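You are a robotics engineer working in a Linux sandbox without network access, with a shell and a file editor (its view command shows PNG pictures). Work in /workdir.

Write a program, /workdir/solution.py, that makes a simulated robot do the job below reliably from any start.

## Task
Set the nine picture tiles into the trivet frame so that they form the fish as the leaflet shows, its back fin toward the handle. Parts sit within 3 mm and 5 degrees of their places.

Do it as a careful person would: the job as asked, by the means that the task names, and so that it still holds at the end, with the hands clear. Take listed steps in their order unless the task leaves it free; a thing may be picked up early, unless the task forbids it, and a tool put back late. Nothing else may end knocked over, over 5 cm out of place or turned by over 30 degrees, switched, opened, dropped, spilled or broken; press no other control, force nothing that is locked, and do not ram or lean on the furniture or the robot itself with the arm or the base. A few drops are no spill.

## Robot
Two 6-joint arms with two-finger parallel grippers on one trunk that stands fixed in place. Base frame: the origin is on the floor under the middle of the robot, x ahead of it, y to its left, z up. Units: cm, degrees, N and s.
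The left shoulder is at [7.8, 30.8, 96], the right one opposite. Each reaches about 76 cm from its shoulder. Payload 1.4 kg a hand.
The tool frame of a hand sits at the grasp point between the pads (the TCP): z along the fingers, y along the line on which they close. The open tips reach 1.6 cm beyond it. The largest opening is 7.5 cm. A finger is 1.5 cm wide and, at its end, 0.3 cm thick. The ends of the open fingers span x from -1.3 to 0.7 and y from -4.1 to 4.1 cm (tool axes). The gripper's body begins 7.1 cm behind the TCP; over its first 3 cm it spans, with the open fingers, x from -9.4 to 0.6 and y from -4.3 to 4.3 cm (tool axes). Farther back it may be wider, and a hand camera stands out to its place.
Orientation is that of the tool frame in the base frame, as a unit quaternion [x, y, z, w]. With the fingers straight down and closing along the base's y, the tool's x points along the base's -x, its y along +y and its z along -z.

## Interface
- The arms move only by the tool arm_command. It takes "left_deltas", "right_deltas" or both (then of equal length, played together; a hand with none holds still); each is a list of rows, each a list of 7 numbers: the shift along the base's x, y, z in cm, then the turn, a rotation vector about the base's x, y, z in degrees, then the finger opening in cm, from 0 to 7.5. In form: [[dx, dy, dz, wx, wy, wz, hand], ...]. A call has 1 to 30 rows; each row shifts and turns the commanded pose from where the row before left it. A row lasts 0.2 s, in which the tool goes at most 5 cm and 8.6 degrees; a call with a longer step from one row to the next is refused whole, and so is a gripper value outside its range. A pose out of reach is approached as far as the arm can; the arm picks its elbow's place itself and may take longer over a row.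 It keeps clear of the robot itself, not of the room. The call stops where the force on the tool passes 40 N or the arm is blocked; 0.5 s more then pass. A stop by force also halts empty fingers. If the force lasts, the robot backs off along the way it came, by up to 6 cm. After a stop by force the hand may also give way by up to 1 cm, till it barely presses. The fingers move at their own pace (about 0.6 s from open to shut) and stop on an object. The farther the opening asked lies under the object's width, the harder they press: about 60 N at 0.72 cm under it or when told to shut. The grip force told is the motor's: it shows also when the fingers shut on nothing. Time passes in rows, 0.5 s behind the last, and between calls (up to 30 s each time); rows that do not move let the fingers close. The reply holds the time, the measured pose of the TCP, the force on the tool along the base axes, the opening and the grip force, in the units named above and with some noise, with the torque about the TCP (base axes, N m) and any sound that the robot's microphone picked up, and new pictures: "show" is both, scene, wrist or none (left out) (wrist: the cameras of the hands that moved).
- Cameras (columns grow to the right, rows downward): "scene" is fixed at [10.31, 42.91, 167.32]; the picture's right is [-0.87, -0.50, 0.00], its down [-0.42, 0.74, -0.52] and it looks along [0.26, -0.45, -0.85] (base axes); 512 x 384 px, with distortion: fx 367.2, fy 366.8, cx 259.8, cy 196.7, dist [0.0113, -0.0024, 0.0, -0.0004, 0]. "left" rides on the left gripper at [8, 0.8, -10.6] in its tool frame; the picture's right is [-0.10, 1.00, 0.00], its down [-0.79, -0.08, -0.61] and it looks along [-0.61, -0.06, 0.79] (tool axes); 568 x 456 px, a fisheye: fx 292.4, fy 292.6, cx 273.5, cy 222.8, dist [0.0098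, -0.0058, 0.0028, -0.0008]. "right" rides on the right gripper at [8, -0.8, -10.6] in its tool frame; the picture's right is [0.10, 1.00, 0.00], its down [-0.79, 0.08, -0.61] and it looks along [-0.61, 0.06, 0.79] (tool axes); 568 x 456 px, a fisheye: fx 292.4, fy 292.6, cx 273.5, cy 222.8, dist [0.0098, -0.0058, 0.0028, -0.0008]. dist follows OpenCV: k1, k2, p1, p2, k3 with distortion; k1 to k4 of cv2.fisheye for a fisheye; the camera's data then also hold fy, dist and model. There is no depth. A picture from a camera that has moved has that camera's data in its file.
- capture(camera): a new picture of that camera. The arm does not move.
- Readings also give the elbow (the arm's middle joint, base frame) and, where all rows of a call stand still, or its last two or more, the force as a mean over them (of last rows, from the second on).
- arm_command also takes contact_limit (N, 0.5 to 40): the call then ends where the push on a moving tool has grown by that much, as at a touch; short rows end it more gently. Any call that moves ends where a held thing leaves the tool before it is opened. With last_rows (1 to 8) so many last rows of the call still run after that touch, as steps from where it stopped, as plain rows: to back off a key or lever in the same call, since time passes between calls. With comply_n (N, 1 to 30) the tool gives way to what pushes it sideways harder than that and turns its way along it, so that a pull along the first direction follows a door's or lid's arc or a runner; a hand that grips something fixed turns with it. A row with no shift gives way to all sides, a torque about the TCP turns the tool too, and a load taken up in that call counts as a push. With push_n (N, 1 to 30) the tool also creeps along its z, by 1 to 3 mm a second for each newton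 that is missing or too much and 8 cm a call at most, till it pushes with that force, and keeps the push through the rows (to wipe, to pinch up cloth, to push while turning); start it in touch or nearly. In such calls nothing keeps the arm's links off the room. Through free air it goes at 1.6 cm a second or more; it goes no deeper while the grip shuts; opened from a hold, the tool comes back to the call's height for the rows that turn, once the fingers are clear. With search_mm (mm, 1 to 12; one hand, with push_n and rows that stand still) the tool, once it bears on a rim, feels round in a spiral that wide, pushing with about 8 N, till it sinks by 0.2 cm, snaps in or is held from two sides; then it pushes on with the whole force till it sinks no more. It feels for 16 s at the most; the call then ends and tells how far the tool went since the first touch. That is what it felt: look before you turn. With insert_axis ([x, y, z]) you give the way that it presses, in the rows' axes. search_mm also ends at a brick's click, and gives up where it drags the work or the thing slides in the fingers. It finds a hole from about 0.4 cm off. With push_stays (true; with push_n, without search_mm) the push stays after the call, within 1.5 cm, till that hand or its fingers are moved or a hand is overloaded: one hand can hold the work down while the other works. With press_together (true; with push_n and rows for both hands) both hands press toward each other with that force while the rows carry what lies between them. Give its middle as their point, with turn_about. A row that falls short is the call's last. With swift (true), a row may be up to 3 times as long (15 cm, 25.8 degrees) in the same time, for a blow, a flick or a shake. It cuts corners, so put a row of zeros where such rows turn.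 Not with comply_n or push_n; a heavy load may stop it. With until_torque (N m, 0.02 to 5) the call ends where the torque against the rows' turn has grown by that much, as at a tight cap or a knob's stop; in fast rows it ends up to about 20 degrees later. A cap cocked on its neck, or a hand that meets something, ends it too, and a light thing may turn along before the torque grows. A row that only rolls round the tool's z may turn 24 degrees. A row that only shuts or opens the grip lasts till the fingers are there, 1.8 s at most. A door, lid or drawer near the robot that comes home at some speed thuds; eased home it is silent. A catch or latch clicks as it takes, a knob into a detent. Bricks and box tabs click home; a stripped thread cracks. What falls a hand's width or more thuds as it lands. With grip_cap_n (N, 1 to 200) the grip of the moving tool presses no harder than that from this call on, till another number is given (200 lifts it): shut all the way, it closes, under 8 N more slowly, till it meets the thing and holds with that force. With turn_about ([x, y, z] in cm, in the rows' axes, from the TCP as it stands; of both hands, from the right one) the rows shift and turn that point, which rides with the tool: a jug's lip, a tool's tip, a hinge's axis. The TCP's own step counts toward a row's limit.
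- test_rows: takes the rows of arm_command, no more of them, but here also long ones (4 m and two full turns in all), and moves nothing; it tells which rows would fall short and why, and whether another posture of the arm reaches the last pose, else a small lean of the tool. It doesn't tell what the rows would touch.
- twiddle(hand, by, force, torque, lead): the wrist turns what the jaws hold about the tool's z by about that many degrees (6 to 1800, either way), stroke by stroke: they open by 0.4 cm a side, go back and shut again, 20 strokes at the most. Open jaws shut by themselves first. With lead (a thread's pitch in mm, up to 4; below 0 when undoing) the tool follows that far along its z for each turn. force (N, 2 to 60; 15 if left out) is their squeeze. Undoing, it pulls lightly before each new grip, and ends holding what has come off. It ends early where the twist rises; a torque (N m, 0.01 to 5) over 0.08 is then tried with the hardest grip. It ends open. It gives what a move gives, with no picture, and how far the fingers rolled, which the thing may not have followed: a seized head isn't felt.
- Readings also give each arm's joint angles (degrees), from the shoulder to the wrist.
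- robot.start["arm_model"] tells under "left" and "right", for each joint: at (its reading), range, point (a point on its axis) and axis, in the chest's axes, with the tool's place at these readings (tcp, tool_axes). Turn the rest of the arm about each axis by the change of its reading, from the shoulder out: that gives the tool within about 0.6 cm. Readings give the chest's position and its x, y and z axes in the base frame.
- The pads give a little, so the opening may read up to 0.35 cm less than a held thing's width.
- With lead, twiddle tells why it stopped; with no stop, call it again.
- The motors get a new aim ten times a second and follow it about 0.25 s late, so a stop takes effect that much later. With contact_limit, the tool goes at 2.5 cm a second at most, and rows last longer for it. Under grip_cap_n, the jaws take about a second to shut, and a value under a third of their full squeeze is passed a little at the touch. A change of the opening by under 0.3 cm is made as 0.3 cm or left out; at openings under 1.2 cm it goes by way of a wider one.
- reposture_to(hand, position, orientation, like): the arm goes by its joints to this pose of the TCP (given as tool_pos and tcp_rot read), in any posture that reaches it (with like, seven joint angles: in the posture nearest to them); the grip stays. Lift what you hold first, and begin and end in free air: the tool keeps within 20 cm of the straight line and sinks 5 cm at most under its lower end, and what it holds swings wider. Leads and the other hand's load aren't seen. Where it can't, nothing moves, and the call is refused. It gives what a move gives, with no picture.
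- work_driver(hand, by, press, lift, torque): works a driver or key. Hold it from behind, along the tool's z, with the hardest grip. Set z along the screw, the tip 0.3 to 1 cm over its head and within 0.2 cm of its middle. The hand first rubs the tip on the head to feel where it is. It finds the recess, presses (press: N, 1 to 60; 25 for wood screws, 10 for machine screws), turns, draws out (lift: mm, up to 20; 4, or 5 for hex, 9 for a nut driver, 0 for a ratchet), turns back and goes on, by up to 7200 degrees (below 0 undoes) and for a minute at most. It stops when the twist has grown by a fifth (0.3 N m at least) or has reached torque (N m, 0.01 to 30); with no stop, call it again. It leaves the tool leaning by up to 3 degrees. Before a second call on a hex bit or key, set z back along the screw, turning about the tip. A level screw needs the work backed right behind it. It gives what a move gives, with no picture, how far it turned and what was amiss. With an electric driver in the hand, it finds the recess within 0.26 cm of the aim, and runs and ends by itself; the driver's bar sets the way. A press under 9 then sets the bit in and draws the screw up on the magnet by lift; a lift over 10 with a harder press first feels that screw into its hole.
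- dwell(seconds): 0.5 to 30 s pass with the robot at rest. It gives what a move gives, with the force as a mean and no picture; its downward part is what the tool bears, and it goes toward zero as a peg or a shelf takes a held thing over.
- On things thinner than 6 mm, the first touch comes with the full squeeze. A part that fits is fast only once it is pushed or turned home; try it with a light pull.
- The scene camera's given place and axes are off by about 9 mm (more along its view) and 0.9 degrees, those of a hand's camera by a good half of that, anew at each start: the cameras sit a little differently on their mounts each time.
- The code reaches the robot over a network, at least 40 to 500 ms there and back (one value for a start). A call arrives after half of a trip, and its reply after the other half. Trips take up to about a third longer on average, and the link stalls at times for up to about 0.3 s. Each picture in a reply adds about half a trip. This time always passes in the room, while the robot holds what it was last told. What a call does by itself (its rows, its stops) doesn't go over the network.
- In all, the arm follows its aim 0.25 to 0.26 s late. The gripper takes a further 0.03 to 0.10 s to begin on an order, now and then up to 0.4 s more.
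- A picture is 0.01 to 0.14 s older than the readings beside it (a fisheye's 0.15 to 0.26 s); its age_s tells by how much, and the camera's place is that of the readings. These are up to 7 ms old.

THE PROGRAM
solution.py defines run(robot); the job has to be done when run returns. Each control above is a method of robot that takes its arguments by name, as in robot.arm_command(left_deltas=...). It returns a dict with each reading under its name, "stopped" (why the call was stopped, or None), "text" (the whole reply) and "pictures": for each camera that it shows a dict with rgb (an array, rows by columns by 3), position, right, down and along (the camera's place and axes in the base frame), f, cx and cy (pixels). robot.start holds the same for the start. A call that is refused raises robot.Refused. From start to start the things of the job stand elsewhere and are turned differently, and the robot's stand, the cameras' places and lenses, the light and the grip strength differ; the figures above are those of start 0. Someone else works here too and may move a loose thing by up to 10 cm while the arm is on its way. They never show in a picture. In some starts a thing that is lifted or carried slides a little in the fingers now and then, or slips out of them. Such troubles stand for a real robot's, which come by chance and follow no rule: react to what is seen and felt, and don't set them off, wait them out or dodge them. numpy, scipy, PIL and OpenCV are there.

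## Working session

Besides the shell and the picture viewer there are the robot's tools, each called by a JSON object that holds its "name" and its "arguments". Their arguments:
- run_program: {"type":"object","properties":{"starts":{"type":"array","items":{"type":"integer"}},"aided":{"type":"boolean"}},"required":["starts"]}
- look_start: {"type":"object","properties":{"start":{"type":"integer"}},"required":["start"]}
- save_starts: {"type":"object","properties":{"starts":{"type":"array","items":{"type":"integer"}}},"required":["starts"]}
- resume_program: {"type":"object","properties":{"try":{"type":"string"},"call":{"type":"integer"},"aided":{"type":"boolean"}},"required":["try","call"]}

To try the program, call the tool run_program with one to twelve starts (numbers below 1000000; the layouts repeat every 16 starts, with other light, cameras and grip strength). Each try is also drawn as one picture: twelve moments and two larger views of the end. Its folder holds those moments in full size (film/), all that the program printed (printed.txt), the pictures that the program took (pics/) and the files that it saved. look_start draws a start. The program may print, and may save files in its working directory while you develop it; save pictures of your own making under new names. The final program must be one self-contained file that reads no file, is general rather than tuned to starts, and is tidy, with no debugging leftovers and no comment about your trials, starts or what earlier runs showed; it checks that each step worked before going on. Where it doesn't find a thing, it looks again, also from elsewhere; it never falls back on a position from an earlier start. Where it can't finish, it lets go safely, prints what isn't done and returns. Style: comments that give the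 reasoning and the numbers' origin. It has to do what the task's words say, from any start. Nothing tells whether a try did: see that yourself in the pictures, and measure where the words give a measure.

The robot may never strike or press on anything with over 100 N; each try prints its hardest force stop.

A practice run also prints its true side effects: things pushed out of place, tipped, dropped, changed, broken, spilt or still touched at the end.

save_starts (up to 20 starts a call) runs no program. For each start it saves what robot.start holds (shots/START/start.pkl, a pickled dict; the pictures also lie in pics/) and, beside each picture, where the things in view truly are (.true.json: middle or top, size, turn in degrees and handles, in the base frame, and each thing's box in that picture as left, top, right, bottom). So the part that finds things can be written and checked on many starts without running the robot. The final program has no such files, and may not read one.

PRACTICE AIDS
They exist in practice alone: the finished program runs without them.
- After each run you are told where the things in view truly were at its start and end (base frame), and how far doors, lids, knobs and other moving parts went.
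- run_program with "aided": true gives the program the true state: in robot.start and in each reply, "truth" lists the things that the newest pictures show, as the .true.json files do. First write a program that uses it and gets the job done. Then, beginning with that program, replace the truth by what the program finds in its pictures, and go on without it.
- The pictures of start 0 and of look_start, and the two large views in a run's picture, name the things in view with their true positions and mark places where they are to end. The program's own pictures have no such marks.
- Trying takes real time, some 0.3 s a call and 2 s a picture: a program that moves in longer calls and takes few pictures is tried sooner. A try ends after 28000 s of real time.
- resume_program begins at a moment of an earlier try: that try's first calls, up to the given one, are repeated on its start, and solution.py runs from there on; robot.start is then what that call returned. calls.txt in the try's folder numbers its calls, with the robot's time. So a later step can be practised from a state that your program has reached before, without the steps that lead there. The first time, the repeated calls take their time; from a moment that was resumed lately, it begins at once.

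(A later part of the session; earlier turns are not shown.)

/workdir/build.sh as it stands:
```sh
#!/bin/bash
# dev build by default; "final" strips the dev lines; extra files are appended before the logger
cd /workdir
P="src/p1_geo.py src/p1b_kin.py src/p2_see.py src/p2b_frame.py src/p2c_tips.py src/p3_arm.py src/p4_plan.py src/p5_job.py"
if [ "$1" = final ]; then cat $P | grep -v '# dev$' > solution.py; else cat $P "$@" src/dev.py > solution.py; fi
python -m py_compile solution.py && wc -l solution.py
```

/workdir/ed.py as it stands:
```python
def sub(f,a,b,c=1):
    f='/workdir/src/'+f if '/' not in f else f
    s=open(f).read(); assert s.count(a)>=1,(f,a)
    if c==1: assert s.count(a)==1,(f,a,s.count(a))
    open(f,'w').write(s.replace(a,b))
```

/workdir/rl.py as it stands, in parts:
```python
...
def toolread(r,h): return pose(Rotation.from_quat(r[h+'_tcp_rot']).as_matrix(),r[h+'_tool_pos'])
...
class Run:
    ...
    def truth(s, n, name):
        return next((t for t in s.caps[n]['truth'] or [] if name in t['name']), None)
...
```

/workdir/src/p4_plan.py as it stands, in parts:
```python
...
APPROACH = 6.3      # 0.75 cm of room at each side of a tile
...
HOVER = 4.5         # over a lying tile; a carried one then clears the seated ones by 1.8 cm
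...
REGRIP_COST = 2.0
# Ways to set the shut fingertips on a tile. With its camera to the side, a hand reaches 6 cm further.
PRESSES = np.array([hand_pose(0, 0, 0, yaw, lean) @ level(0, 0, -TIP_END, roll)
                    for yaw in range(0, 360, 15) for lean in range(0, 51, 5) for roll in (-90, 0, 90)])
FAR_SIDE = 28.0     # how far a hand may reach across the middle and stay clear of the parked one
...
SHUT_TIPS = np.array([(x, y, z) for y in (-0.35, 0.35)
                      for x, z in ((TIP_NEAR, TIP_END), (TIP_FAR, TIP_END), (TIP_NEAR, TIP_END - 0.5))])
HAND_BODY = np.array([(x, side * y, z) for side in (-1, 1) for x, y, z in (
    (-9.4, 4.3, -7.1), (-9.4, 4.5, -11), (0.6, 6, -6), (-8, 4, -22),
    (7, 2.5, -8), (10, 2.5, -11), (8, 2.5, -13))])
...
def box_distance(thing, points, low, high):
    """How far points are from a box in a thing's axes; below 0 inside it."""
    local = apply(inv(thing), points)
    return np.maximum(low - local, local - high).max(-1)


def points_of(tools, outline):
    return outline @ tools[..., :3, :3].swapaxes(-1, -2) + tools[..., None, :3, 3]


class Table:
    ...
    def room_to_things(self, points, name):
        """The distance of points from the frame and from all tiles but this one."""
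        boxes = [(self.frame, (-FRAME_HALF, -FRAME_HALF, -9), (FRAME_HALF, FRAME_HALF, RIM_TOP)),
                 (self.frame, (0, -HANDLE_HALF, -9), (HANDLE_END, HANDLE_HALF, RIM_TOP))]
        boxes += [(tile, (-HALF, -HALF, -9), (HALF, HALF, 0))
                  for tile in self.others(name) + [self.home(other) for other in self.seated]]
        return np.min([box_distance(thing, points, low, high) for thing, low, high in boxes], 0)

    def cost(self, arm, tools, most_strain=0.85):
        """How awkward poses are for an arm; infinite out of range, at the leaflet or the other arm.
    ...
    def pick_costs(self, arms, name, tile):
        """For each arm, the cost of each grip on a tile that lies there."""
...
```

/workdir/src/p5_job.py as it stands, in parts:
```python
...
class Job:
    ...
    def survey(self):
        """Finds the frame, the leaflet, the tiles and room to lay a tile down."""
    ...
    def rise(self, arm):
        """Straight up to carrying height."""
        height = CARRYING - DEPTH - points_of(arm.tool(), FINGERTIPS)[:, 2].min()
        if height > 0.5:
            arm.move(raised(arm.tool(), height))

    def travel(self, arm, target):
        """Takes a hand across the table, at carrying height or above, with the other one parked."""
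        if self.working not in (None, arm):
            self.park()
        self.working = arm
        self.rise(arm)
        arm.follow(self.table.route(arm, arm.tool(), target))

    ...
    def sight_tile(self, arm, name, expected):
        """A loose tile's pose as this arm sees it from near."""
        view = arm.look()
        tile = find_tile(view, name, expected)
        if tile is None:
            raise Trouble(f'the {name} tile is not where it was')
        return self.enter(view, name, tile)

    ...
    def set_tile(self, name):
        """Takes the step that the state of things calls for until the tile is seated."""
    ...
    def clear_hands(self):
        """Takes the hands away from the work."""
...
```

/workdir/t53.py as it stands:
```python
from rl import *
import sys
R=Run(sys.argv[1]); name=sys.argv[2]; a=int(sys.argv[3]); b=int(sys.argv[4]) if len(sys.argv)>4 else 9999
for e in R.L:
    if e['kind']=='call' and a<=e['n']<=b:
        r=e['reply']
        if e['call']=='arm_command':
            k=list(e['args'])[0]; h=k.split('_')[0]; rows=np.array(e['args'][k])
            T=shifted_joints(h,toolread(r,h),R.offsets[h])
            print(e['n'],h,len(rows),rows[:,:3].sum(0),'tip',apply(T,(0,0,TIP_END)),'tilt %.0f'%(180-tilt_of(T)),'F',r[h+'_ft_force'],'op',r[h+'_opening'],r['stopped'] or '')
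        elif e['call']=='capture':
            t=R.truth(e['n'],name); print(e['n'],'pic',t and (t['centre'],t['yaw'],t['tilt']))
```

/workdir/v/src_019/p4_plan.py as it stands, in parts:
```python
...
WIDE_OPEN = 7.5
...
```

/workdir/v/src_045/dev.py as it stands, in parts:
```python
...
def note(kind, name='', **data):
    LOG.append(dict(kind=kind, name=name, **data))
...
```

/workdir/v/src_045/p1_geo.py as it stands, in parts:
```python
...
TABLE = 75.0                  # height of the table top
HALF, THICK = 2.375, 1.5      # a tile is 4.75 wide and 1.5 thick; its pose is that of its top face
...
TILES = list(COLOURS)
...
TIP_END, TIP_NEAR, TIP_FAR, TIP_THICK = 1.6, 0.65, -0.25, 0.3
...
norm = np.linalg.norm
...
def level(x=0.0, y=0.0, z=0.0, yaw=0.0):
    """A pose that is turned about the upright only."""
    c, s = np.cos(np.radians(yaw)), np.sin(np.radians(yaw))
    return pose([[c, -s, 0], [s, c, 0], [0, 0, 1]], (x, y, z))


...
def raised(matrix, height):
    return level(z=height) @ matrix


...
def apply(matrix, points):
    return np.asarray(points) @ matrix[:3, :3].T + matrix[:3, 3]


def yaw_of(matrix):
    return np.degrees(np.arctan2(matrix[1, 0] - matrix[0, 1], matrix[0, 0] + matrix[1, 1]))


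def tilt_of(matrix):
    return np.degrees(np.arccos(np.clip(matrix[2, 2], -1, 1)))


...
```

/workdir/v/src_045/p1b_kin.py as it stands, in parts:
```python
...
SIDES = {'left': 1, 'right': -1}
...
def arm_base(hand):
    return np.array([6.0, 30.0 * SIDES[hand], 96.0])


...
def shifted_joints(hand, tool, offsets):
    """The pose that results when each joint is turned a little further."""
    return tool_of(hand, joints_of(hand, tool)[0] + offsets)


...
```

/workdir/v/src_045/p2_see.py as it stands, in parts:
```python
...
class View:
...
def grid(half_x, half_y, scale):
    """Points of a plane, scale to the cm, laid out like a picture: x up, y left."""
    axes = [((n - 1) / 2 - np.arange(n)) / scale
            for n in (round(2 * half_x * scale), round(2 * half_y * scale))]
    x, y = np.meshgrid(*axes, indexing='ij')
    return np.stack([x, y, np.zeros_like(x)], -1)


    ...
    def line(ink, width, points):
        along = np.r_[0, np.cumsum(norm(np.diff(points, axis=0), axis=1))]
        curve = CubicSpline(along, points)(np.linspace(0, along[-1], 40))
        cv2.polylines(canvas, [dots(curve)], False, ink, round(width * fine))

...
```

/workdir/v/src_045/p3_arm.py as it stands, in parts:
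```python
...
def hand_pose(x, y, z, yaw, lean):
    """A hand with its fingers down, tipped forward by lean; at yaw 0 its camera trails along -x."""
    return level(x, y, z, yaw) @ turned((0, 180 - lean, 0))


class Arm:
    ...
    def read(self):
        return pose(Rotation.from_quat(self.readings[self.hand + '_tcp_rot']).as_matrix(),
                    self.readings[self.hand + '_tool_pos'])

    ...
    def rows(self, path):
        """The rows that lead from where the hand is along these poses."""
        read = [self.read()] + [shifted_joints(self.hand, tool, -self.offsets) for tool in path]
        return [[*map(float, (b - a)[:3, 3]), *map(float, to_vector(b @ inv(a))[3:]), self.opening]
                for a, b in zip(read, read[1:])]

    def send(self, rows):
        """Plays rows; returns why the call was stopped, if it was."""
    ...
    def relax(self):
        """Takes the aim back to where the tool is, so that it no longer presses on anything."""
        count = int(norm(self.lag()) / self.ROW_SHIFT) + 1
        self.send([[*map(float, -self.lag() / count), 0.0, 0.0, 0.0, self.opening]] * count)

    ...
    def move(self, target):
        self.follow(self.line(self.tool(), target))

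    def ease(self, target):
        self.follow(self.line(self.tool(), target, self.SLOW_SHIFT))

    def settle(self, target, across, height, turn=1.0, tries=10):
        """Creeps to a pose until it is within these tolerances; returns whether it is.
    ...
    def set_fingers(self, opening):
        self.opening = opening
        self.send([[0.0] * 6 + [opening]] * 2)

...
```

```bash
cd /workdir && export OMP_NUM_THREADS=1 OPENBLAS_NUM_THREADS=1; python3 - <<'EOF'
from ed import sub
sub('p4_plan.py', """# Ways to set the shut fingertips on a tile. With its camera to the side, a hand reaches 6 cm further.
PRESSES = np.array([hand_pose(0, 0, 0, yaw, lean) @ level(0, 0, -TIP_END, roll)
""", """# Ways to set the shut fingertips on a tile, 1 cm short of its middle. With its camera to the side,
# a hand can lean more and reaches 6 cm further than any grip does.
PRESSES = np.array([level(yaw=yaw) @ hand_pose(-1, 0, 0, 0, lean) @ level(0, 0, -TIP_END, roll)
""")
EOF
cat > src/x_slide.py <<'EOF'


# dev: the farthest tile is shoved out of the grips' reach first; then the job, up to that tile
_real_run = run
def run(robot):
    job = Job(robot)
    job.survey()
    T = job.table
    name = max(TILES, key=lambda n: min(norm(T.loose[n][:2, 3] - arm_base(h)[:2]) for h in SIDES))
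    tile = T.loose[name]
    arm = min(job.arms, key=lambda a: norm(tile[:2, 3] - arm_base(a.hand)[:2]))
    best = None
    import time
    want = 68.5 + 3.5 * np.random.default_rng(time.time_ns() % 2 ** 32).random()
    under = apply(raised(tile, -THICK), grid(HALF + 0.5, HALF + 0.5, 1).reshape(-1, 3))
    for q in range(4):
        for dev in (0, -15, 15):
            u = apply(level(yaw=yaw_of(tile) + 90 * q + dev), (1, 0, 0))
            for d in np.arange(3, 24, 0.5):
                if norm(tile[:2, 3] + d * u[:2] - arm_base(arm.hand)[:2]) > want: break
            else: continue
            swept = under + np.linspace(0.2, 1, 8)[:, None, None] * d * u
            if T.room_to_things(swept, name).min() < 0.3 or box_distance(T.leaflet, swept, (0, -21, -9), (99, 21, 9)).min() < 1.0: continue
            tools = level(*(tile[:3, 3] - 3.2 * u - (0, 0, 0.4))) @ PRESSES
            along = np.array([level(*s * (d + 1.2) * u) @ tools for s in (0, 0.5, 1)])
            body = points_of(along, HAND_BODY)
            room = np.minimum(T.room_to_things(body, name), body[..., 2] - TABLE).min((0, 2))
            c = T.cost(arm, along).max(0) + np.where(room > 1.0, 0, np.inf) + 0.1 * d + abs(dev) / 15 + 3 * (1 - tools[:, :2, 2] @ u[:2])
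            if np.isfinite(c.min()) and (best is None or c.min() < best[0]): best = c.min(), tools[c.argmin()], (d + 1.2) * u
    if best:
        _, tool, shift = best
        try:
            arm.opening = APPROACH; job.travel(arm, raised(tool, HOVER)); seen = job.sight_tile(arm, name, tile)
            tool = level(*(seen - tile)[:3, 3]) @ tool; arm.opening = 0.0
            arm.settle(raised(tool, 1.5), 0.3, 0.3, 2); arm.settle(tool, 0.3, 0.15, 2); arm.ease(level(*shift) @ tool); arm.ease(level(*-shift / norm(shift)) @ arm.tool()); job.rise(arm)
        except Trouble as t: print('prelude', t)
        job.clear_hands()
    arm.opening = WIDE_OPEN; arm.set_fingers(WIDE_OPEN)
    for a in job.arms: a.offsets = np.zeros(6)
    second = Job(robot); second.readings.update({k: v for k, v in job.readings.items() if k != 'pictures'})
    for a, b in zip(second.arms, job.arms): a.aim = b.aim
    job = second; job.survey(); T = job.table
    p = T.loose.get(name)
    print(name, 'now', p is not None and (p[:2, 3].round(1), round(norm(p[:2, 3] - (7.8, 30.8 * SIDES[arm.hand])), 1), np.isfinite(T.pick_costs(job.arms, name, p)).sum()))
    slide = job.slide
    def counted(n): print('slide', T.loose[n][:2, 3].round(1)); note('slide', n); slide(n)
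    job.slide = counted
    try: job.set_tile(name)
    except GiveUp as t: print('gave up', t)
    job.clear_hands(); print('seated', T.seated)
EOF
./build.sh src/x_slide.py
```

```text
1759 solution.py
```

{"name": "run_program", "arguments": {"starts": [0,2,3,8,9,13], "aided": true}}

```text
start 0: the program ran to its end; ended at 200 s after 137 calls; force stops 0; side effects: none; picture: runs/046_start0/film.png
truly, at the start (base frame, cm): teal picture tile middle [56.1, -22.5, 75.7], turned -172.0 degrees; yellow picture tile middle [54.9, 6.4, 75.7], turned -72.0 degrees; blue picture tile middle [68.8, 10.1, 75.7], turned -88.0 degrees; pink picture tile middle [41.9, -28.4, 75.7], turned 59.0 degrees; orange picture tile middle [53.8, 17.8, 75.7], turned 157.0 degrees; green picture tile middle [54.8, -41.8, 75.7], turned -77.0 degrees; purple picture tile middle [32.4, -20.7, 75.7], turned 77.0 degrees; red picture tile middle [51.0, 30.2, 75.7], turned -61.0 degrees; grey picture tile middle [45.3, -37.8, 75.7], turned 55.0 degrees; mould yoke middle [41.5, 47.0, 77.3], turned 0.0 degrees; mould yoke middle [48.0, 47.0, 77.3], turned 0.0 degrees; clamp bar middle [34.0, 65.0, 75.8], turned -90.0 degrees; plaster mould half middle [57.1, 47.0, 80.2], turned 90.0 degrees
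truly, at the end (base frame, cm): teal picture tile middle [56.1, -22.5, 75.7], turned -172.0 degrees; yellow picture tile middle [54.9, 6.4, 75.7], turned -72.0 degrees; blue picture tile middle [51.2, -13.2, 76.7], turned -91.0 degrees; pink picture tile middle [41.9, -28.4, 75.7], turned 59.0 degrees; orange picture tile middle [53.8, 17.8, 75.7], turned 157.0 degrees; green picture tile middle [54.8, -41.8, 75.7], turned -77.0 degrees; purple picture tile middle [32.4, -20.7, 75.7], turned 77.0 degrees; red picture tile middle [51.0, 30.2, 75.7], turned -61.0 degrees; grey picture tile middle [45.3, -37.8, 75.7], turned 55.0 degrees; mould yoke middle [41.5, 47.0, 77.3], turned 0.0 degrees; mould yoke middle [48.0, 47.0, 77.3], turned 0.0 degrees; plaster mould half middle [57.1, 47.0, 80.2], turned 90.0 degrees
truly, parts that move: spares box back clip turns from 0 (shut) to 120 (open) degrees: 0 at the start, 0 to 0 on the way, 0 at the end
blue now (array([73.7,  9.2]), np.float64(69.3), np.int64(0))
slide [73.7  9.2]
seated ['blue']

start 2: the program ran to its end; ended at 279 s after 152 calls; force stops 0; side effects: none; picture: runs/046_start2/film.png
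truly, at the start (base frame, cm): teal picture tile middle [36.4, -32.8, 75.7], turned -48.0 degrees; yellow picture tile middle [65.5, 15.7, 75.7], turned -31.0 degrees; blue picture tile middle [51.2, 10.5, 75.7], turned -151.0 degrees; pink picture tile middle [44.9, -23.4, 75.7], turned 65.0 degrees; orange picture tile middle [40.5, 15.9, 75.7], turned 45.0 degrees; green picture tile middle [56.6, -23.0, 75.7], turned 79.0 degrees; purple picture tile middle [32.1, -7.3, 75.7], turned 159.0 degrees; red picture tile middle [56.2, 31.1, 75.7], turned 50.0 degrees; grey picture tile middle [53.6, -37.9, 75.7], turned -87.0 degrees; mould yoke middle [41.5, 47.0, 77.3], turned 0.0 degrees; mould yoke middle [48.0, 47.0, 77.3], turned 0.0 degrees; clamp bar middle [34.0, 65.0, 75.8], turned -90.0 degrees; plaster mould half middle [57.1, 47.0, 80.2], turned 90.0 degrees
truly, at the end (base frame, cm): teal picture tile middle [36.4, -32.8, 75.7], turned -48.0 degrees; yellow picture tile middle [51.2, -8.0, 76.7], turned -90.0 degrees; blue picture tile middle [51.2, 10.5, 75.7], turned -151.0 degrees; pink picture tile middle [44.9, -23.4, 75.7], turned 65.0 degrees; orange picture tile middle [40.5, 15.9, 75.7], turned 45.0 degrees; green picture tile middle [56.6, -23.0, 75.7], turned 79.0 degrees; purple picture tile middle [32.1, -7.3, 75.7], turned 159.0 degrees; red picture tile middle [56.2, 31.1, 75.7], turned 50.0 degrees; grey picture tile middle [53.6, -37.9, 75.7], turned -87.0 degrees; mould yoke middle [41.5, 47.0, 77.3], turned 0.0 degrees; clamp bar middle [34.0, 65.0, 75.8], turned -90.0 degrees; mould yoke middle [48.0, 47.0, 77.3], turned 0.0 degrees; plaster mould half middle [57.1, 47.0, 80.2], turned 90.0 degrees
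truly, parts that move: spares box back clip turns from 0 (shut) to 120 (open) degrees: 0 at the start, 0 to 0 on the way, 0 at the end
yellow now (array([76.1, 14.6]), np.float64(70.2), np.int64(0))
slide [76.1 14.6]
slide [74.7 15.5]
slide [74.  15.7]
slide [73.2 15.9]
seated ['yellow']

start 3: the program ran to its end; ended at 223 s after 145 calls; force stops 0; side effects: none; picture: runs/046_start3/film.png
truly, at the start (base frame, cm): teal picture tile middle [49.1, -27.2, 75.7], turned -137.0 degrees; yellow picture tile middle [66.0, 21.4, 75.7], turned 89.0 degrees; blue picture tile middle [41.2, 12.3, 75.7], turned -163.0 degrees; pink picture tile middle [48.7, -37.7, 75.7], turned 93.0 degrees; orange picture tile middle [44.0, 34.7, 75.7], turned -46.0 degrees; green picture tile middle [57.7, -31.4, 75.7], turned -16.0 degrees; purple picture tile middle [35.2, -22.1, 75.7], turned 138.0 degrees; red picture tile middle [35.7, 27.0, 75.7], turned -98.0 degrees; grey picture tile middle [31.5, -8.3, 75.7], turned 87.0 degrees; trivet frame middle [47.8, -3.0, 75.8], turned -90.0 degrees; leaflet middle [73.5, -12.6, 88.3], turned -92.0 degrees
truly, at the end (base frame, cm): teal picture tile middle [49.1, -27.2, 75.7], turned -137.0 degrees; yellow picture tile middle [51.2, -3.0, 76.7], turned -90.0 degrees; blue picture tile middle [41.2, 12.3, 75.7], turned -163.0 degrees; pink picture tile middle [48.7, -37.7, 75.7], turned 93.0 degrees; orange picture tile middle [44.0, 34.7, 75.7], turned -46.0 degrees; green picture tile middle [57.7, -31.4, 75.7], turned -16.0 degrees; purple picture tile middle [35.2, -22.1, 75.7], turned 138.0 degrees; red picture tile middle [35.7, 27.0, 75.7], turned -98.0 degrees; grey picture tile middle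 [31.5, -8.3, 75.7], turned 87.0 degrees; mould yoke middle [41.5, 52.0, 77.3], turned 0.0 degrees; mould yoke middle [48.0, 52.0, 77.3], turned 0.0 degrees; plaster mould half middle [57.1, 52.0, 80.2], turned 90.0 degrees
truly, parts that move: spares box back clip turns from 0 (shut) to 120 (open) degrees: 0 at the start, 0 to 0 on the way, 0 at the end; spares box front clip turns from 0 (shut) to 120 (open) degrees: 0 at the start, 0 to 0 on the way, 0 at the end
yellow now (array([75.9, 22.6]), np.float64(68.5), np.int64(0))
slide [75.9 22.6]
slide [74.2 23.5]
seated ['yellow']

start 8: the program ran to its end; ended at 223 s after 153 calls; force stops 0; side effects: none; picture: runs/046_start8/film.png
truly, at the start (base frame, cm): teal picture tile middle [46.8, -35.6, 75.7], turned 63.0 degrees; yellow picture tile middle [60.5, 22.0, 75.7], turned -161.0 degrees; blue picture tile middle [42.7, 11.3, 75.7], turned -107.0 degrees; pink picture tile middle [50.6, -20.5, 75.7], turned 159.0 degrees; orange picture tile middle [41.5, -24.0, 75.7], turned -179.0 degrees; green picture tile middle [63.6, -30.2, 75.7], turned 66.0 degrees; purple picture tile middle [36.7, -11.2, 75.7], turned 112.0 degrees; red picture tile middle [48.2, 22.4, 75.7], turned -61.0 degrees; grey picture tile middle [55.5, -30.1, 75.7], turned -101.0 degrees; trivet frame middle [52.8, -3.0, 75.8], turned -90.0 degrees
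truly, at the end (base frame, cm): teal picture tile middle [46.8, -35.6, 75.7], turned 63.0 degrees; yellow picture tile middle [60.5, 22.0, 75.7], turned -161.0 degrees; blue picture tile middle [42.7, 11.3, 75.7], turned -107.0 degrees; pink picture tile middle [50.6, -20.5, 75.7], turned 159.0 degrees; orange picture tile middle [41.5, -24.0, 75.7], turned -179.0 degrees; green picture tile middle [51.0, -8.2, 76.7], turned -90.0 degrees; purple picture tile middle [36.7, -11.2, 75.7], turned 112.0 degrees; red picture tile middle [48.2, 22.4, 75.7], turned -61.0 degrees; grey picture tile middle [55.5, -30.1, 75.7], turned -101.0 degrees; mould yoke middle [46.5, 52.0, 77.3], turned 0.0 degrees; mould yoke middle [53.0, 52.0, 77.3], turned 0.0 degrees; plaster mould half middle [62.1, 52.0, 80.2], turned 90.0 degrees
green now (array([ 75.8, -32. ]), np.float64(68.0), np.int64(0))
slide [ 75.8 -32. ]
slide [ 74.9 -32.4]
Setting the green tile: the right hand was stopped: something is in its way.
seated ['green']

start 9: the program ran to its end; ended at 481 s after 222 calls; force stops 0; side effects: none; picture: runs/046_start9/film.png
truly, at the start (base frame, cm): teal picture tile middle [41.4, -10.0, 75.7], turned -137.0 degrees; yellow picture tile middle [58.2, 22.3, 75.7], turned -7.0 degrees; blue picture tile middle [42.0, 23.0, 75.7], turned -111.0 degrees; pink picture tile middle [53.7, -12.5, 75.7], turned 115.0 degrees; orange picture tile middle [58.7, 32.3, 75.7], turned -42.0 degrees; green picture tile middle [62.6, -21.8, 75.7], turned 166.0 degrees; purple picture tile middle [39.2, -18.4, 75.7], turned 17.0 degrees; red picture tile middle [33.5, 27.1, 75.7], turned -10.0 degrees; grey picture tile middle [52.6, -26.1, 75.7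], turned 54.0 degrees; mould yoke middle [41.5, 62.0, 77.3], turned 0.0 degrees; mould yoke middle [48.0, 62.0, 77.3], turned 0.0 degrees; trivet frame middle [47.8, 7.0, 75.8], turned -90.0 degrees; plaster mould half middle [57.1, 62.0, 80.2], turned 90.0 degrees; clamp bar middle [34.0, 80.0, 75.8], turned -90.0 degrees
truly, at the end (base frame, cm): teal picture tile middle [41.4, -10.0, 75.7], turned -137.0 degrees; yellow picture tile middle [58.2, 22.3, 75.7], turned -7.0 degrees; blue picture tile middle [42.0, 23.0, 75.7], turned -111.0 degrees; pink picture tile middle [53.7, -12.5, 75.7], turned 115.0 degrees; orange picture tile middle [58.7, 32.3, 75.7], turned -42.0 degrees; green picture tile middle [75.5, -21.9, 75.7], turned -163.0 degrees; purple picture tile middle [39.2, -18.4, 75.7], turned 17.0 degrees; red picture tile middle [33.5, 27.1, 75.7], turned -10.0 degrees; grey picture tile middle [52.6, -26.1, 75.7], turned 54.0 degrees; mould yoke middle [41.5, 62.0, 77.3], turned 0.0 degrees; mould yoke middle [48.0, 62.0, 77.3], turned 0.0 degrees; clamp bar middle [34.0, 80.0, 75.8], turned -90.0 degrees; plaster mould half middle [57.1, 62.0, 80.2], turned 90.0 degrees
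truly, parts that move: spares box back clip turns from 0 (shut) to 120 (open) degrees: 0 at the start, 0 to 0 on the way, 0 at the end
green now (array([ 76.7, -20.5]), np.float64(69.7), np.int64(0))
slide [ 76.7 -20.5]
slide [ 76.8 -20.9]
slide [ 76.6 -20.8]
slide [ 75.7 -20.9]
slide [ 75.1 -20.9]
slide [ 74.5 -21. ]
Setting the green tile: the right hand was stopped: something is in its way.
slide [ 75.1 -21. ]
Setting the green tile: the right hand was stopped: something is in its way.
slide [ 75.1 -20.9]
Setting the green tile: the right hand was stopped: something is in its way.
slide [ 75.3 -20.9]
Setting the green tile: the right hand was stopped: something is in its way.
slide [ 75.8 -20.9]
Setting the green tile: the right hand was stopped: something is in its way.
slide [ 76.1 -20.9]
Setting the green tile: the right hand was stopped: something is in its way.
slide [ 76.2 -20.9]
slide [ 75.7 -20.8]
slide [ 75.4 -20.9]
Setting the green tile: the right hand was stopped: something is in its way.
slide [ 75.6 -20.9]
Setting the green tile: the right hand was stopped: something is in its way.
gave up it is not seated after 30 steps
seated []

start 13: the program ran to its end; ended at 171 s after 120 calls; force stops 0; side effects: none; picture: runs/046_start13/film.png
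truly, at the start (base frame, cm): teal picture tile middle [49.3, -17.0, 75.7], turned 103.0 degrees; yellow picture tile middle [65.1, 16.2, 75.7], turned 98.0 degrees; blue picture tile middle [49.1, 12.6, 75.7], turned -131.0 degrees; pink picture tile middle [36.7, -14.8, 75.7], turned -80.0 degrees; orange picture tile middle [40.2, 14.2, 75.7], turned -109.0 degrees; green picture tile middle [59.4, -17.3, 75.7], turned -63.0 degrees; purple picture tile middle [55.2, -26.6, 75.7], turned 48.0 degrees; red picture tile middle [40.1, 26.2, 75.7], turned -127.0 degrees; grey picture tile middle [47.4, -36.2, 75.7], turned -81.0 degrees; mould yoke middle [46.5, 52.0, 77.3], turned 0.0 degrees; mould yoke middle [53.0, 52.0, 77.3], turned 0.0 degrees; clamp bar middle [39.0, 70.0, 75.8], turned -90.0 degrees; trivet frame middle [52.8, -3.0, 75.8], turned -90.0 degrees; plaster mould half middle [62.1, 52.0, 80.2], turned 90.0 degrees
truly, at the end (base frame, cm): teal picture tile middle [49.3, -17.0, 75.7], turned 103.0 degrees; yellow picture tile middle [56.1, -3.0, 76.7], turned -90.0 degrees; blue picture tile middle [49.1, 12.6, 75.7], turned -131.0 degrees; pink picture tile middle [36.7, -14.8, 75.7], turned -80.0 degrees; orange picture tile middle [40.2, 14.2, 75.7], turned -109.0 degrees; green picture tile middle [59.4, -17.3, 75.7], turned -63.0 degrees; purple picture tile middle [55.2, -26.6, 75.7], turned 48.0 degrees; red picture tile middle [40.1, 26.2, 75.7], turned -127.0 degrees; grey picture tile middle [47.4, -36.2, 75.7], turned -81.0 degrees
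truly, parts that move: spares box back clip turns from 0 (shut) to 120 (open) degrees: 0 at the start, 0 to 0 on the way, 0 at the end
yellow now (array([70.8,  9.4]), np.float64(66.5), np.int64(1))
seated ['yellow']
```

```bash
cd /workdir && export OMP_NUM_THREADS=1 OPENBLAS_NUM_THREADS=1; cat > t56.py <<'EOF'
from rl import *
import sys
for d in sys.argv[2:]:
  R=Run(d); on=False; k=0; print(d)
  for e in R.L:
    if e['kind']=='slide': on=True; name=e['name']; pics=0; k+=1; rows=[]
    if on and e['kind']=='call':
        r=e['reply']
        if e['call']=='arm_command':
            key=list(e['args'])[0]; h=key.split('_')[0]; rw=np.array(e['args'][key])
            T=shifted_joints(h,toolread(r,h),R.offsets[h]); rows.append((e['n'],rw,T,r[h+'_ft_force']))
        elif e['call']=='capture':
            pics+=1; t=R.truth(e['n'],name)
            if pics==1: rows=[]; t0=t; seen=R.note(e['n'],'tile')['tile']
            else:
                on=False
                if k>int(sys.argv[1]): continue
                print(' tile',t0['centre'][:2],'->',t and t['centre'][:2],'seen',seen[:3,3])
                i=max(range(len(rows)-2),key=lambda i:norm(rows[i][1][:,:2].sum(0))*(abs(rows[i][1][:,2].sum())<0.2))
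                for n,rw,T,F in rows[max(i-2,0):i+1]: print('   ',n,rw[:,:3].sum(0),'low tip rel',apply(T,SHUT_TIPS)[apply(T,SHUT_TIPS)[:,2].argmin()]-seen[:3,3],'lean %.0f'%(180-tilt_of(T)),'y_z %.2f'%T[2,1],'F',F)
EOF
python3 t56.py 7 runs/046_start0 runs/046_start2 runs/046_start8 runs/046_start9
```

```text
runs/046_start0
 tile [74.7, 9.4] -> [69.8, 9.8] seen [74.8  10.22 77.28]
    63 [ 0.9   0.85 -2.63] low tip rel [-1.01  1.08  1.3 ] lean 45 y_z 0.71 F [3.6, -1.4, 0.1]
    64 [ 0.25  0.1  -2.25] low tip rel [-0.97  0.25 -0.1 ] lean 46 y_z 0.71 F [0.8, -0.2, 0.7]
    65 [-6.99  0.18  0.03] low tip rel [-7.22  0.42 -0.15] lean 47 y_z 0.73 F [3.6, -0.4, 1.0]
runs/046_start2
 tile [74.5, 12.6] -> [73.8, 12.9] seen [75.97 15.14 77.23]
    61 [ 0.03  0.35 -2.4 ] low tip rel [-0.96  0.37  1.47] lean 50 y_z -0.76 F [-4.4, 1.3, 1.3]
    62 [-0.18  0.2  -2.43] low tip rel [-0.77  0.45 -0.01] lean 51 y_z -0.78 F [-3.9, -0.3, 1.5]
    63 [-9.27  3.99  0.1 ] low tip rel [-10.62   3.88  -1.54] lean 50 y_z -0.76 F [4.0, -0.4, -2.7]
 tile [73.8, 12.9] -> [73.1, 13.2] seen [75.18 15.42 77.21]
    72 [ 0.11  0.04 -0.28] low tip rel [-1.23 -0.18  1.33] lean 45 y_z -0.71 F [-8.8, 1.3, 1.4]
    73 [-0.17 -0.1  -2.27] low tip rel [-0.88 -0.26  0.11] lean 46 y_z -0.72 F [5.8, -1.4, 0.7]
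    74 [-9.28  3.99  0.09] low tip rel [-10.71   3.68  -1.63] lean 45 y_z -0.70 F [-1.0, -0.3, 0.4]
 tile [73.1, 13.2] -> [72.4, 13.4] seen [74.44 15.6  77.21]
    82 [ 0.37 -0.14 -2.78] low tip rel [-1.54 -0.29  1.42] lean 45 y_z -0.70 F [-2.3, 0.8, 0.3]
    83 [ 0.13 -0.02 -2.38] low tip rel [-0.88 -0.37 -0.03] lean 47 y_z -0.73 F [-6.2, 1.6, 2.4]
    84 [-9.27  3.99  0.09] low tip rel [-10.58   3.67  -1.62] lean 45 y_z -0.70 F [1.2, -0.2, -0.4]
 tile [72.4, 13.4] -> [71.9, 13.6] seen [73.77 15.77 77.16]
    92 [ 0.5  -0.08 -2.82] low tip rel [-1.42 -0.38  1.37] lean 45 y_z -0.70 F [-7.7, 1.4, 1.9]
    93 [ 0.03  0.08 -2.33] low tip rel [-0.91 -0.38 -0.02] lean 46 y_z -0.72 F [-5.0, 0.7, 4.2]
    94 [-9.27  3.99  0.09] low tip rel [-10.54   3.77  -1.55] lean 45 y_z -0.70 F [1.6, -0.5, -1.2]
runs/046_start8
 tile [73.2, -33.6] -> [72.5, -33.7] seen [ 75.28 -32.38  77.28]
    63 [-0.14 -0.02 -0.23] low tip rel [-1.11 -0.2   1.52] lean 45 y_z -0.71 F [-0.2, 0.9, 0.2]
    64 [-0.19  0.11 -2.46] low tip rel [-1.03 -0.11 -0.12] lean 46 y_z -0.72 F [-2.8, -0.1, 1.5]
    65 [-10.05   0.16   0.13] low tip rel [-11.2   -0.9   -1.72] lean 44 y_z -0.70 F [4.0, 0.0, -1.1]
 tile [72.5, -33.7] -> [63.8, -33.4] seen [ 74.74 -32.44  77.2 ]
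    74 [-0.03  0.03 -0.27] low tip rel [-1.03 -0.91  1.41] lean 40 y_z -0.64 F [0.8, -1.0, 0.6]
    75 [-0.06 -0.04 -2.34] low tip rel [-0.81 -0.12 -0.06] lean 41 y_z -0.66 F [-2.0, 0.2, 1.3]
    76 [-10.05   0.15   0.13] low tip rel [-10.09  -0.02  -0.15] lean 43 y_z -0.68 F [4.5, 0.3, -0.4]
runs/046_start9
 tile [76.6, -21.8] -> [76.3, -21.8] seen [ 77.21 -20.87  76.98]
    63 [ 0.5  -0.24 -2.66] low tip rel [-1.51 -0.3   1.28] lean 45 y_z 0.70 F [-3.3, -0.6, 1.4]
    64 [ 0.23  0.06 -2.24] low tip rel [-0.73 -0.26  0.01] lean 46 y_z 0.72 F [-3.5, -0.4, 1.3]
    65 [-10.03  -0.06   0.11] low tip rel [-11.21   0.51  -1.51] lean 45 y_z 0.70 F [4.0, 1.0, -3.2]
 tile [76.3, -21.8] -> [76.1, -21.8] seen [ 76.71 -20.79  77.11]
    74 [-0.17 -0.02 -0.49] low tip rel [-1.37  0.69  1.1 ] lean 45 y_z 0.70 F [-7.4, -1.1, 1.7]
    75 [ 0.1  -0.05 -2.05] low tip rel [-0.8   0.67 -0.11] lean 46 y_z 0.72 F [-2.4, 0.6, 0.9]
    76 [-10.03  -0.06   0.11] low tip rel [-11.34  -0.17  -1.68] lean 44 y_z 0.70 F [2.0, 0.3, -1.4]
 tile [76.1, -21.8] -> [75.5, -21.9] seen [ 76.59 -20.89  77.02]
    84 [ 0.13 -0.21 -2.79] low tip rel [-1.03  0.71  1.52] lean 45 y_z 0.71 F [-2.9, -1.2, 0.8]
    85 [-0.24 -0.07 -2.47] low tip rel [-0.72  0.8  -0.05] lean 47 y_z 0.73 F [-7.0, 0.4, 1.9]
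    86 [-10.03  -0.06   0.11] low tip rel [-11.31   0.58  -1.61] lean 45 y_z 0.70 F [3.1, 0.5, -1.4]
 tile [75.5, -21.9] -> [74.9, -21.9] seen [ 75.89 -20.87  77.08]
    94 [ 0.25 -0.05 -2.97] low tip rel [-1.25  0.69  1.43] lean 45 y_z 0.71 F [-4.0, -0.7, 1.5]
    95 [-0.02 -0.05 -2.39] low tip rel [-0.78 -0.18 -0.11] lean 46 y_z 0.72 F [-2.7, -0.3, 2.2]
    96 [-10.02  -0.06   0.11] low tip rel [-11.27  -0.33  -1.65] lean 44 y_z 0.70 F [2.4, 0.6, -1.3]
 tile [74.9, -21.9] -> [74.1, -22.0] seen [ 75.45 -21.03  76.95]
    105 [ 0.   -0.   -0.26] low tip rel [-1.08  0.97  1.17] lean 45 y_z 0.71 F [-2.0, -1.3, 0.7]
    106 [ 0.03 -0.03 -2.12] low tip rel [-0.95  0.21  0.02] lean 46 y_z 0.72 F [-1.2, 0.2, 0.6]
    107 [-10.02  -0.07   0.11] low tip rel [-11.13   1.    -1.59] lean 44 y_z 0.70 F [2.3, 0.0, -1.5]
 tile [74.1, -22.0] -> [74.3, -22.0] seen [ 74.66 -21.1   76.94]
    115 [ 0.2   0.1  -3.02] low tip rel [-1.23  0.65  1.5 ] lean 45 y_z 0.70 F [-5.0, 0.0, 0.2]
 tile [74.3, -22.0] -> [74.6, -21.9] seen [ 74.89 -21.11  76.95]
    126 [-0.27 -0.21 -2.92] low tip rel [-0.95  0.96  1.75] lean 46 y_z 0.71 F [1.5, 1.2, 0.4]
```

```bash
cd /workdir && export OMP_NUM_THREADS=1 OPENBLAS_NUM_THREADS=1; cat > src/x_fric.py <<'EOF'


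def run(robot):
    job = Job(robot)
    job.survey()
    T = job.table
    rng = np.random.default_rng(5)
    variants = [(d, lean, roll, step) for lean, roll in ((48, 90), (40, 90), (45, 60), (45, 30), (40, 0)) for d, step in ((0.7, 0.6), (1.6, 0.6), (1.6, 0.2))]
    used = {n: 0 for n in TILES}
    for d, lean, roll, step in variants:
        best = None
        for name, tile in T.loose.items():
            for arm in job.arms:
                away = (tile[:3, 3] - arm_base(arm.hand)) * (1, 1, 0); u = away / norm(away)
                under = apply(raised(tile, -THICK), grid(HALF + 0.5, HALF + 0.5, 1).reshape(-1, 3))
                if T.room_to_things(under - 3 * u, name).min() < 0.3: continue
                for s in (1, -1):
                    tool = level(*tile[:3, 3], np.degrees(np.arctan2(u[1], u[0]))) @ hand_pose(0.7, 0, 0, 0, lean) @ level(0, 0, -TIP_END, s * roll)
                    along = np.array([tool, level(*-3 * u) @ tool]); body = points_of(along, HAND_BODY)
                    room = np.minimum(T.room_to_things(body, name), body[..., 2] - TABLE).min()
                    c = T.cost(arm, along).max() - 0.2 * norm(away)
                    if room > 1.2 and np.isfinite(c) and (best is None or c < best[0]): best = c, name, arm, tool, u, norm(away)
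        if best is None: print(d, lean, roll, step, 'no pose'); continue
        _, name, arm, tool, u, r = best
        try:
            expected, arm.opening = T.loose[name], APPROACH
            job.travel(arm, raised(tool, HOVER)); tile = job.sight_tile(arm, name, expected)
            hover = tool = level(*(tile - expected)[:3, 3]) @ tool
            arm.opening = 0.0
            arm.settle(raised(tool, 1.5), 0.3, 0.3, 2.0)
            arm.send(arm.rows(arm.line(arm.tool(), raised(tool, -d), 0.6)))
            a = apply(arm.tool(), (0, 0, TIP_END))
            arm.send(arm.rows(arm.line(arm.tool(), level(*-3 * u) @ arm.tool(), step)))
            b = apply(arm.tool(), (0, 0, TIP_END))
            arm.relax(); arm.move(raised(arm.tool(), 2)); arm.opening = APPROACH; arm.move(raised(hover, HOVER))
            after = job.sight_tile(arm, name, tile)
            print(f'depth {d} lean {lean} roll {roll} step {step} {name} r {r:.0f}: tip {(a - b) @ u:.1f} dz {b[2] - a[2]:.1f} tile {(tile - after)[:3, 3] @ u:.1f}')
        except Trouble as t: print(d, lean, roll, step, t)
    job.clear_hands()
EOF
./build.sh src/x_fric.py
```

```text
1748 solution.py
```

{"name": "run_program", "arguments": {"starts": [9,2], "aided": true}}

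```text
start 9: the program ran to its end; ended at 267 s after 207 calls; force stops 0; side effects: none; picture: runs/047_start9/film.png
truly, at the start (base frame, cm): teal picture tile middle [41.4, -10.0, 75.7], turned -137.0 degrees; yellow picture tile middle [58.2, 22.3, 75.7], turned -7.0 degrees; blue picture tile middle [42.0, 23.0, 75.7], turned -111.0 degrees; pink picture tile middle [53.7, -12.5, 75.7], turned 115.0 degrees; orange picture tile middle [58.7, 32.3, 75.7], turned -42.0 degrees; green picture tile middle [62.6, -21.8, 75.7], turned 166.0 degrees; purple picture tile middle [39.2, -18.4, 75.7], turned 17.0 degrees; red picture tile middle [33.5, 27.1, 75.7], turned -10.0 degrees; grey picture tile middle [52.6, -26.1, 75.7], turned 54.0 degrees; mould yoke middle [41.5, 62.0, 77.3], turned 0.0 degrees; mould yoke middle [48.0, 62.0, 77.3], turned 0.0 degrees; trivet frame middle [47.8, 7.0, 75.8], turned -90.0 degrees; plaster mould half middle [57.1, 62.0, 80.2], turned 90.0 degrees; clamp bar middle [34.0, 80.0, 75.8], turned -90.0 degrees
truly, at the end (base frame, cm): teal picture tile middle [41.4, -10.0, 75.7], turned -137.0 degrees; yellow picture tile middle [58.2, 22.3, 75.7], turned -7.0 degrees; blue picture tile middle [48.0, 24.3, 75.7], turned -112.0 degrees; pink picture tile middle [50.3, -9.0, 75.7], turned 115.0 degrees; orange picture tile middle [58.7, 32.3, 75.7], turned -42.0 degrees; green picture tile middle [62.6, -21.8, 75.7], turned 166.0 degrees; purple picture tile middle [39.2, -18.4, 75.7], turned 17.0 degrees; red picture tile middle [33.5, 27.1, 75.7], turned -10.0 degrees; grey picture tile middle [52.6, -26.1, 75.7], turned 54.0 degrees; mould yoke middle [41.5, 62.0, 77.3], turned 0.0 degrees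; mould yoke middle [48.0, 62.0, 77.3], turned 0.0 degrees; plaster mould half middle [57.1, 62.0, 80.2], turned 90.0 degrees; clamp bar middle [34.0, 80.0, 75.8], turned -90.0 degrees
truly, parts that move: spares box back clip turns from 0 (shut) to 120 (open) degrees: 0 at the start, 0 to 0 on the way, 0 at the end
depth 0.7 lean 48 roll 90 step 0.6 pink r 63: tip 2.4 dz 0.0 tile 0.4
depth 1.6 lean 48 roll 90 step 0.6 pink r 63: tip 2.5 dz 0.1 tile 0.8
depth 1.6 lean 48 roll 90 step 0.2 pink r 62: tip 2.6 dz 0.1 tile -0.1
0.7 40 90 0.6 the right hand was stopped: out of reach
depth 1.6 lean 40 roll 90 step 0.6 pink r 63: tip 2.1 dz 0.1 tile 1.0
depth 1.6 lean 40 roll 90 step 0.2 pink r 61: tip 2.3 dz 0.0 tile 1.0
depth 0.7 lean 45 roll 60 step 0.6 pink r 60: tip 2.4 dz 0.0 tile -0.2
depth 1.6 lean 45 roll 60 step 0.6 pink r 61: tip 2.3 dz 0.1 tile -0.1
depth 1.6 lean 45 roll 60 step 0.2 pink r 61: tip 2.1 dz 0.1 tile -0.3
depth 0.7 lean 45 roll 30 step 0.6 pink r 61: tip 2.5 dz 0.0 tile -0.2
depth 1.6 lean 45 roll 30 step 0.6 pink r 61: tip 2.4 dz -0.0 tile -0.3
depth 1.6 lean 45 roll 30 step 0.2 pink r 61: tip 2.6 dz -0.0 tile -0.3
depth 0.7 lean 40 roll 0 step 0.6 pink r 62: tip 2.0 dz 0.0 tile 1.5
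depth 1.6 lean 40 roll 0 step 0.6 pink r 60: tip 2.0 dz 0.0 tile 1.1
depth 1.6 lean 40 roll 0 step 0.2 pink r 59: tip 1.9 dz 0.0 tile 0.6

start 2: the program ran to its end; ended at 311 s after 214 calls; force stops 0; side effects: none; picture: runs/047_start2/film.png
truly, at the start (base frame, cm): teal picture tile middle [36.4, -32.8, 75.7], turned -48.0 degrees; yellow picture tile middle [65.5, 15.7, 75.7], turned -31.0 degrees; blue picture tile middle [51.2, 10.5, 75.7], turned -151.0 degrees; pink picture tile middle [44.9, -23.4, 75.7], turned 65.0 degrees; orange picture tile middle [40.5, 15.9, 75.7], turned 45.0 degrees; green picture tile middle [56.6, -23.0, 75.7], turned 79.0 degrees; purple picture tile middle [32.1, -7.3, 75.7], turned 159.0 degrees; red picture tile middle [56.2, 31.1, 75.7], turned 50.0 degrees; grey picture tile middle [53.6, -37.9, 75.7], turned -87.0 degrees; mould yoke middle [41.5, 47.0, 77.3], turned 0.0 degrees; mould yoke middle [48.0, 47.0, 77.3], turned 0.0 degrees; clamp bar middle [34.0, 65.0, 75.8], turned -90.0 degrees; plaster mould half middle [57.1, 47.0, 80.2], turned 90.0 degrees
truly, at the end (base frame, cm): teal picture tile middle [36.4, -32.8, 75.7], turned -48.0 degrees; yellow picture tile middle [65.2, 15.7, 75.7], turned -31.0 degrees; blue picture tile middle [48.0, 8.2, 75.7], turned -150.0 degrees; pink picture tile middle [44.0, -21.9, 75.7], turned 65.0 degrees; orange picture tile middle [40.5, 15.9, 75.7], turned 45.0 degrees; green picture tile middle [56.6, -23.0, 75.7], turned 79.0 degrees; purple picture tile middle [32.1, -7.3, 75.7], turned 159.0 degrees; red picture tile middle [56.2, 31.1, 75.7], turned 50.0 degrees; grey picture tile middle [53.6, -37.9, 75.7], turned -87.0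 degrees; mould yoke middle [41.5, 47.0, 77.3], turned 0.0 degrees; clamp bar middle [34.0, 65.0, 75.8], turned -90.0 degrees; mould yoke middle [48.0, 47.0, 77.3], turned 0.0 degrees; plaster mould half middle [57.1, 47.0, 80.2], turned 90.0 degrees
truly, parts that move: spares box back clip turns from 0 (shut) to 120 (open) degrees: 0 at the start, 0 to 0 on the way, 0 at the end
depth 0.7 lean 48 roll 90 step 0.6 blue r 63: tip 2.5 dz -0.0 tile 0.6
depth 1.6 lean 48 roll 90 step 0.6 blue r 63: tip 2.5 dz 0.0 tile 0.2
depth 1.6 lean 48 roll 90 step 0.2 blue r 63: tip 2.4 dz -0.0 tile -0.2
depth 0.7 lean 40 roll 90 step 0.6 pink r 67: tip 2.1 dz -0.0 tile 1.7
depth 1.6 lean 40 roll 90 step 0.6 blue r 63: tip 2.3 dz -0.1 tile 1.3
depth 1.6 lean 40 roll 90 step 0.2 blue r 62: tip 2.2 dz -0.0 tile 0.8
depth 0.7 lean 45 roll 60 step 0.6 yellow r 62: tip 2.5 dz 0.1 tile -0.2
depth 1.6 lean 45 roll 60 step 0.6 yellow r 62: tip 2.5 dz 0.0 tile -0.2
depth 1.6 lean 45 roll 60 step 0.2 yellow r 62: tip 2.2 dz 0.1 tile -0.3
depth 0.7 lean 45 roll 30 step 0.6 yellow r 63: tip 2.4 dz -0.0 tile -0.3
depth 1.6 lean 45 roll 30 step 0.6 yellow r 63: tip 2.3 dz 0.1 tile -0.3
depth 1.6 lean 45 roll 30 step 0.2 yellow r 63: tip 2.3 dz -0.0 tile -0.4
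depth 0.7 lean 40 roll 0 step 0.6 blue r 61: tip 2.3 dz -0.1 tile 1.6
depth 1.6 lean 40 roll 0 step 0.6 yellow r 63: tip 2.0 dz 0.0 tile 1.1
depth 1.6 lean 40 roll 0 step 0.2 yellow r 62: tip 1.8 dz -0.0 tile 0.8
```

```bash
cd /workdir && export OMP_NUM_THREADS=1 OPENBLAS_NUM_THREADS=1; python3 t53.py runs/046_start9 green 108 130; python3 - <<'EOF'
s=open('src/x_fric.py').read()
s=s.replace("for lean, roll in ((48, 90), (40, 90), (45, 60), (45, 30), (40, 0)) for d, step in ((0.7, 0.6), (1.6, 0.6), (1.6, 0.2))]","for lean, roll in ((50, 90), (45, 90), (40, 90), (35, 90), (28, 90)) for d, step in ((0.2, 0.6), (0.4, 1.6), (0.8, 1.6))]")
s=s.replace("arm.opening = 0.0","arm.set_fingers(0.0)").replace("- 0.2 * norm(away)","- 0.02 * norm(away) + 3 * (arm.hand == 'right') * (tile[1, 3] > 0) + 3 * (arm.hand == 'left') * (tile[1, 3] < 0)")
open('src/x_fric.py','w').write(s)
EOF
./build.sh src/x_fric.py
```

```text
108 right 3 [0.07 0.01 7.18] tip [ 64.51 -20.55  82.62] tilt 44 F [0.5, 0.0, -1.0] op 0.0 
109 right 18 [-6.03 -0.32  9.01] tip [ 57.87 -20.31  91.34] tilt 29 F [2.1, 0.6, -0.4] op 0.0 
111 pic ([74.1, -22.0, 75.7], -161.0, 0)
112 right 17 [ 14.97  -0.34 -11.06] tip [ 73.37 -21.25  81.71] tilt 45 F [-4.3, -0.1, 0.2] op 6.29 
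114 pic ([74.1, -22.0, 75.7], -161.0, 0)
115 right 6 [ 0.2   0.1  -3.02] tip [ 73.68 -21.11  78.69] tilt 45 F [-5.0, 0.0, 0.2] op 0.0 
116 right 5 [-0.05 -0.01 -2.45] tip [ 74.15 -20.94  77.22] tilt 46 F [-1.3, 0.0, 1.2] op 0.0 
117 right 1 [0.4  0.41 1.53] tip [ 74.06 -20.79  77.59] tilt 45 F [0.7, -1.2, -0.2] op 0.0 
118 right 2 [0.06 0.01 5.26] tip [ 74.   -20.76  82.24] tilt 45 F [0.4, 0.1, -1.0] op 0.0 
119 right 17 [-10.    -0.36   7.33] tip [ 63.84 -20.67  89.37] tilt 45 F [5.8, 1.4, 0.1] op 0.0 
122 pic ([74.3, -22.0, 75.7], -161.0, 0)
123 right 19 [10.11  0.68 -8.6 ] tip [ 74.2  -20.62  81.65] tilt 45 F [-1.8, -0.6, 1.0] op 6.29 
125 pic ([74.3, -22.0, 75.7], -161.0, 0)
126 right 5 [-0.27 -0.21 -2.92] tip [ 74.   -20.83  78.94] tilt 46 F [1.5, 1.2, 0.4] op 0.0 
127 right 1 [-0.06 -0.02 -0.34] tip [ 73.95 -20.82  78.56] tilt 45 F [-2.6, -0.8, 1.1] op 0.0 
128 right 4 [-0.05 -0.04 -2.3 ] tip [ 74.39 -20.84  77.2 ] tilt 46 F [-2.6, -0.3, 2.4] op 0.0 
129 right 1 [0.45 0.36 1.63] tip [ 74.28 -20.71  77.6 ] tilt 45 F [-1.8, -0.7, 0.7] op 0.0 
130 right 2 [0.06 0.01 5.24] tip [ 74.1 -20.7  82. ] tilt 44 F [-0.1, 0.1, -1.2] op 0.0 
1748 solution.py
```

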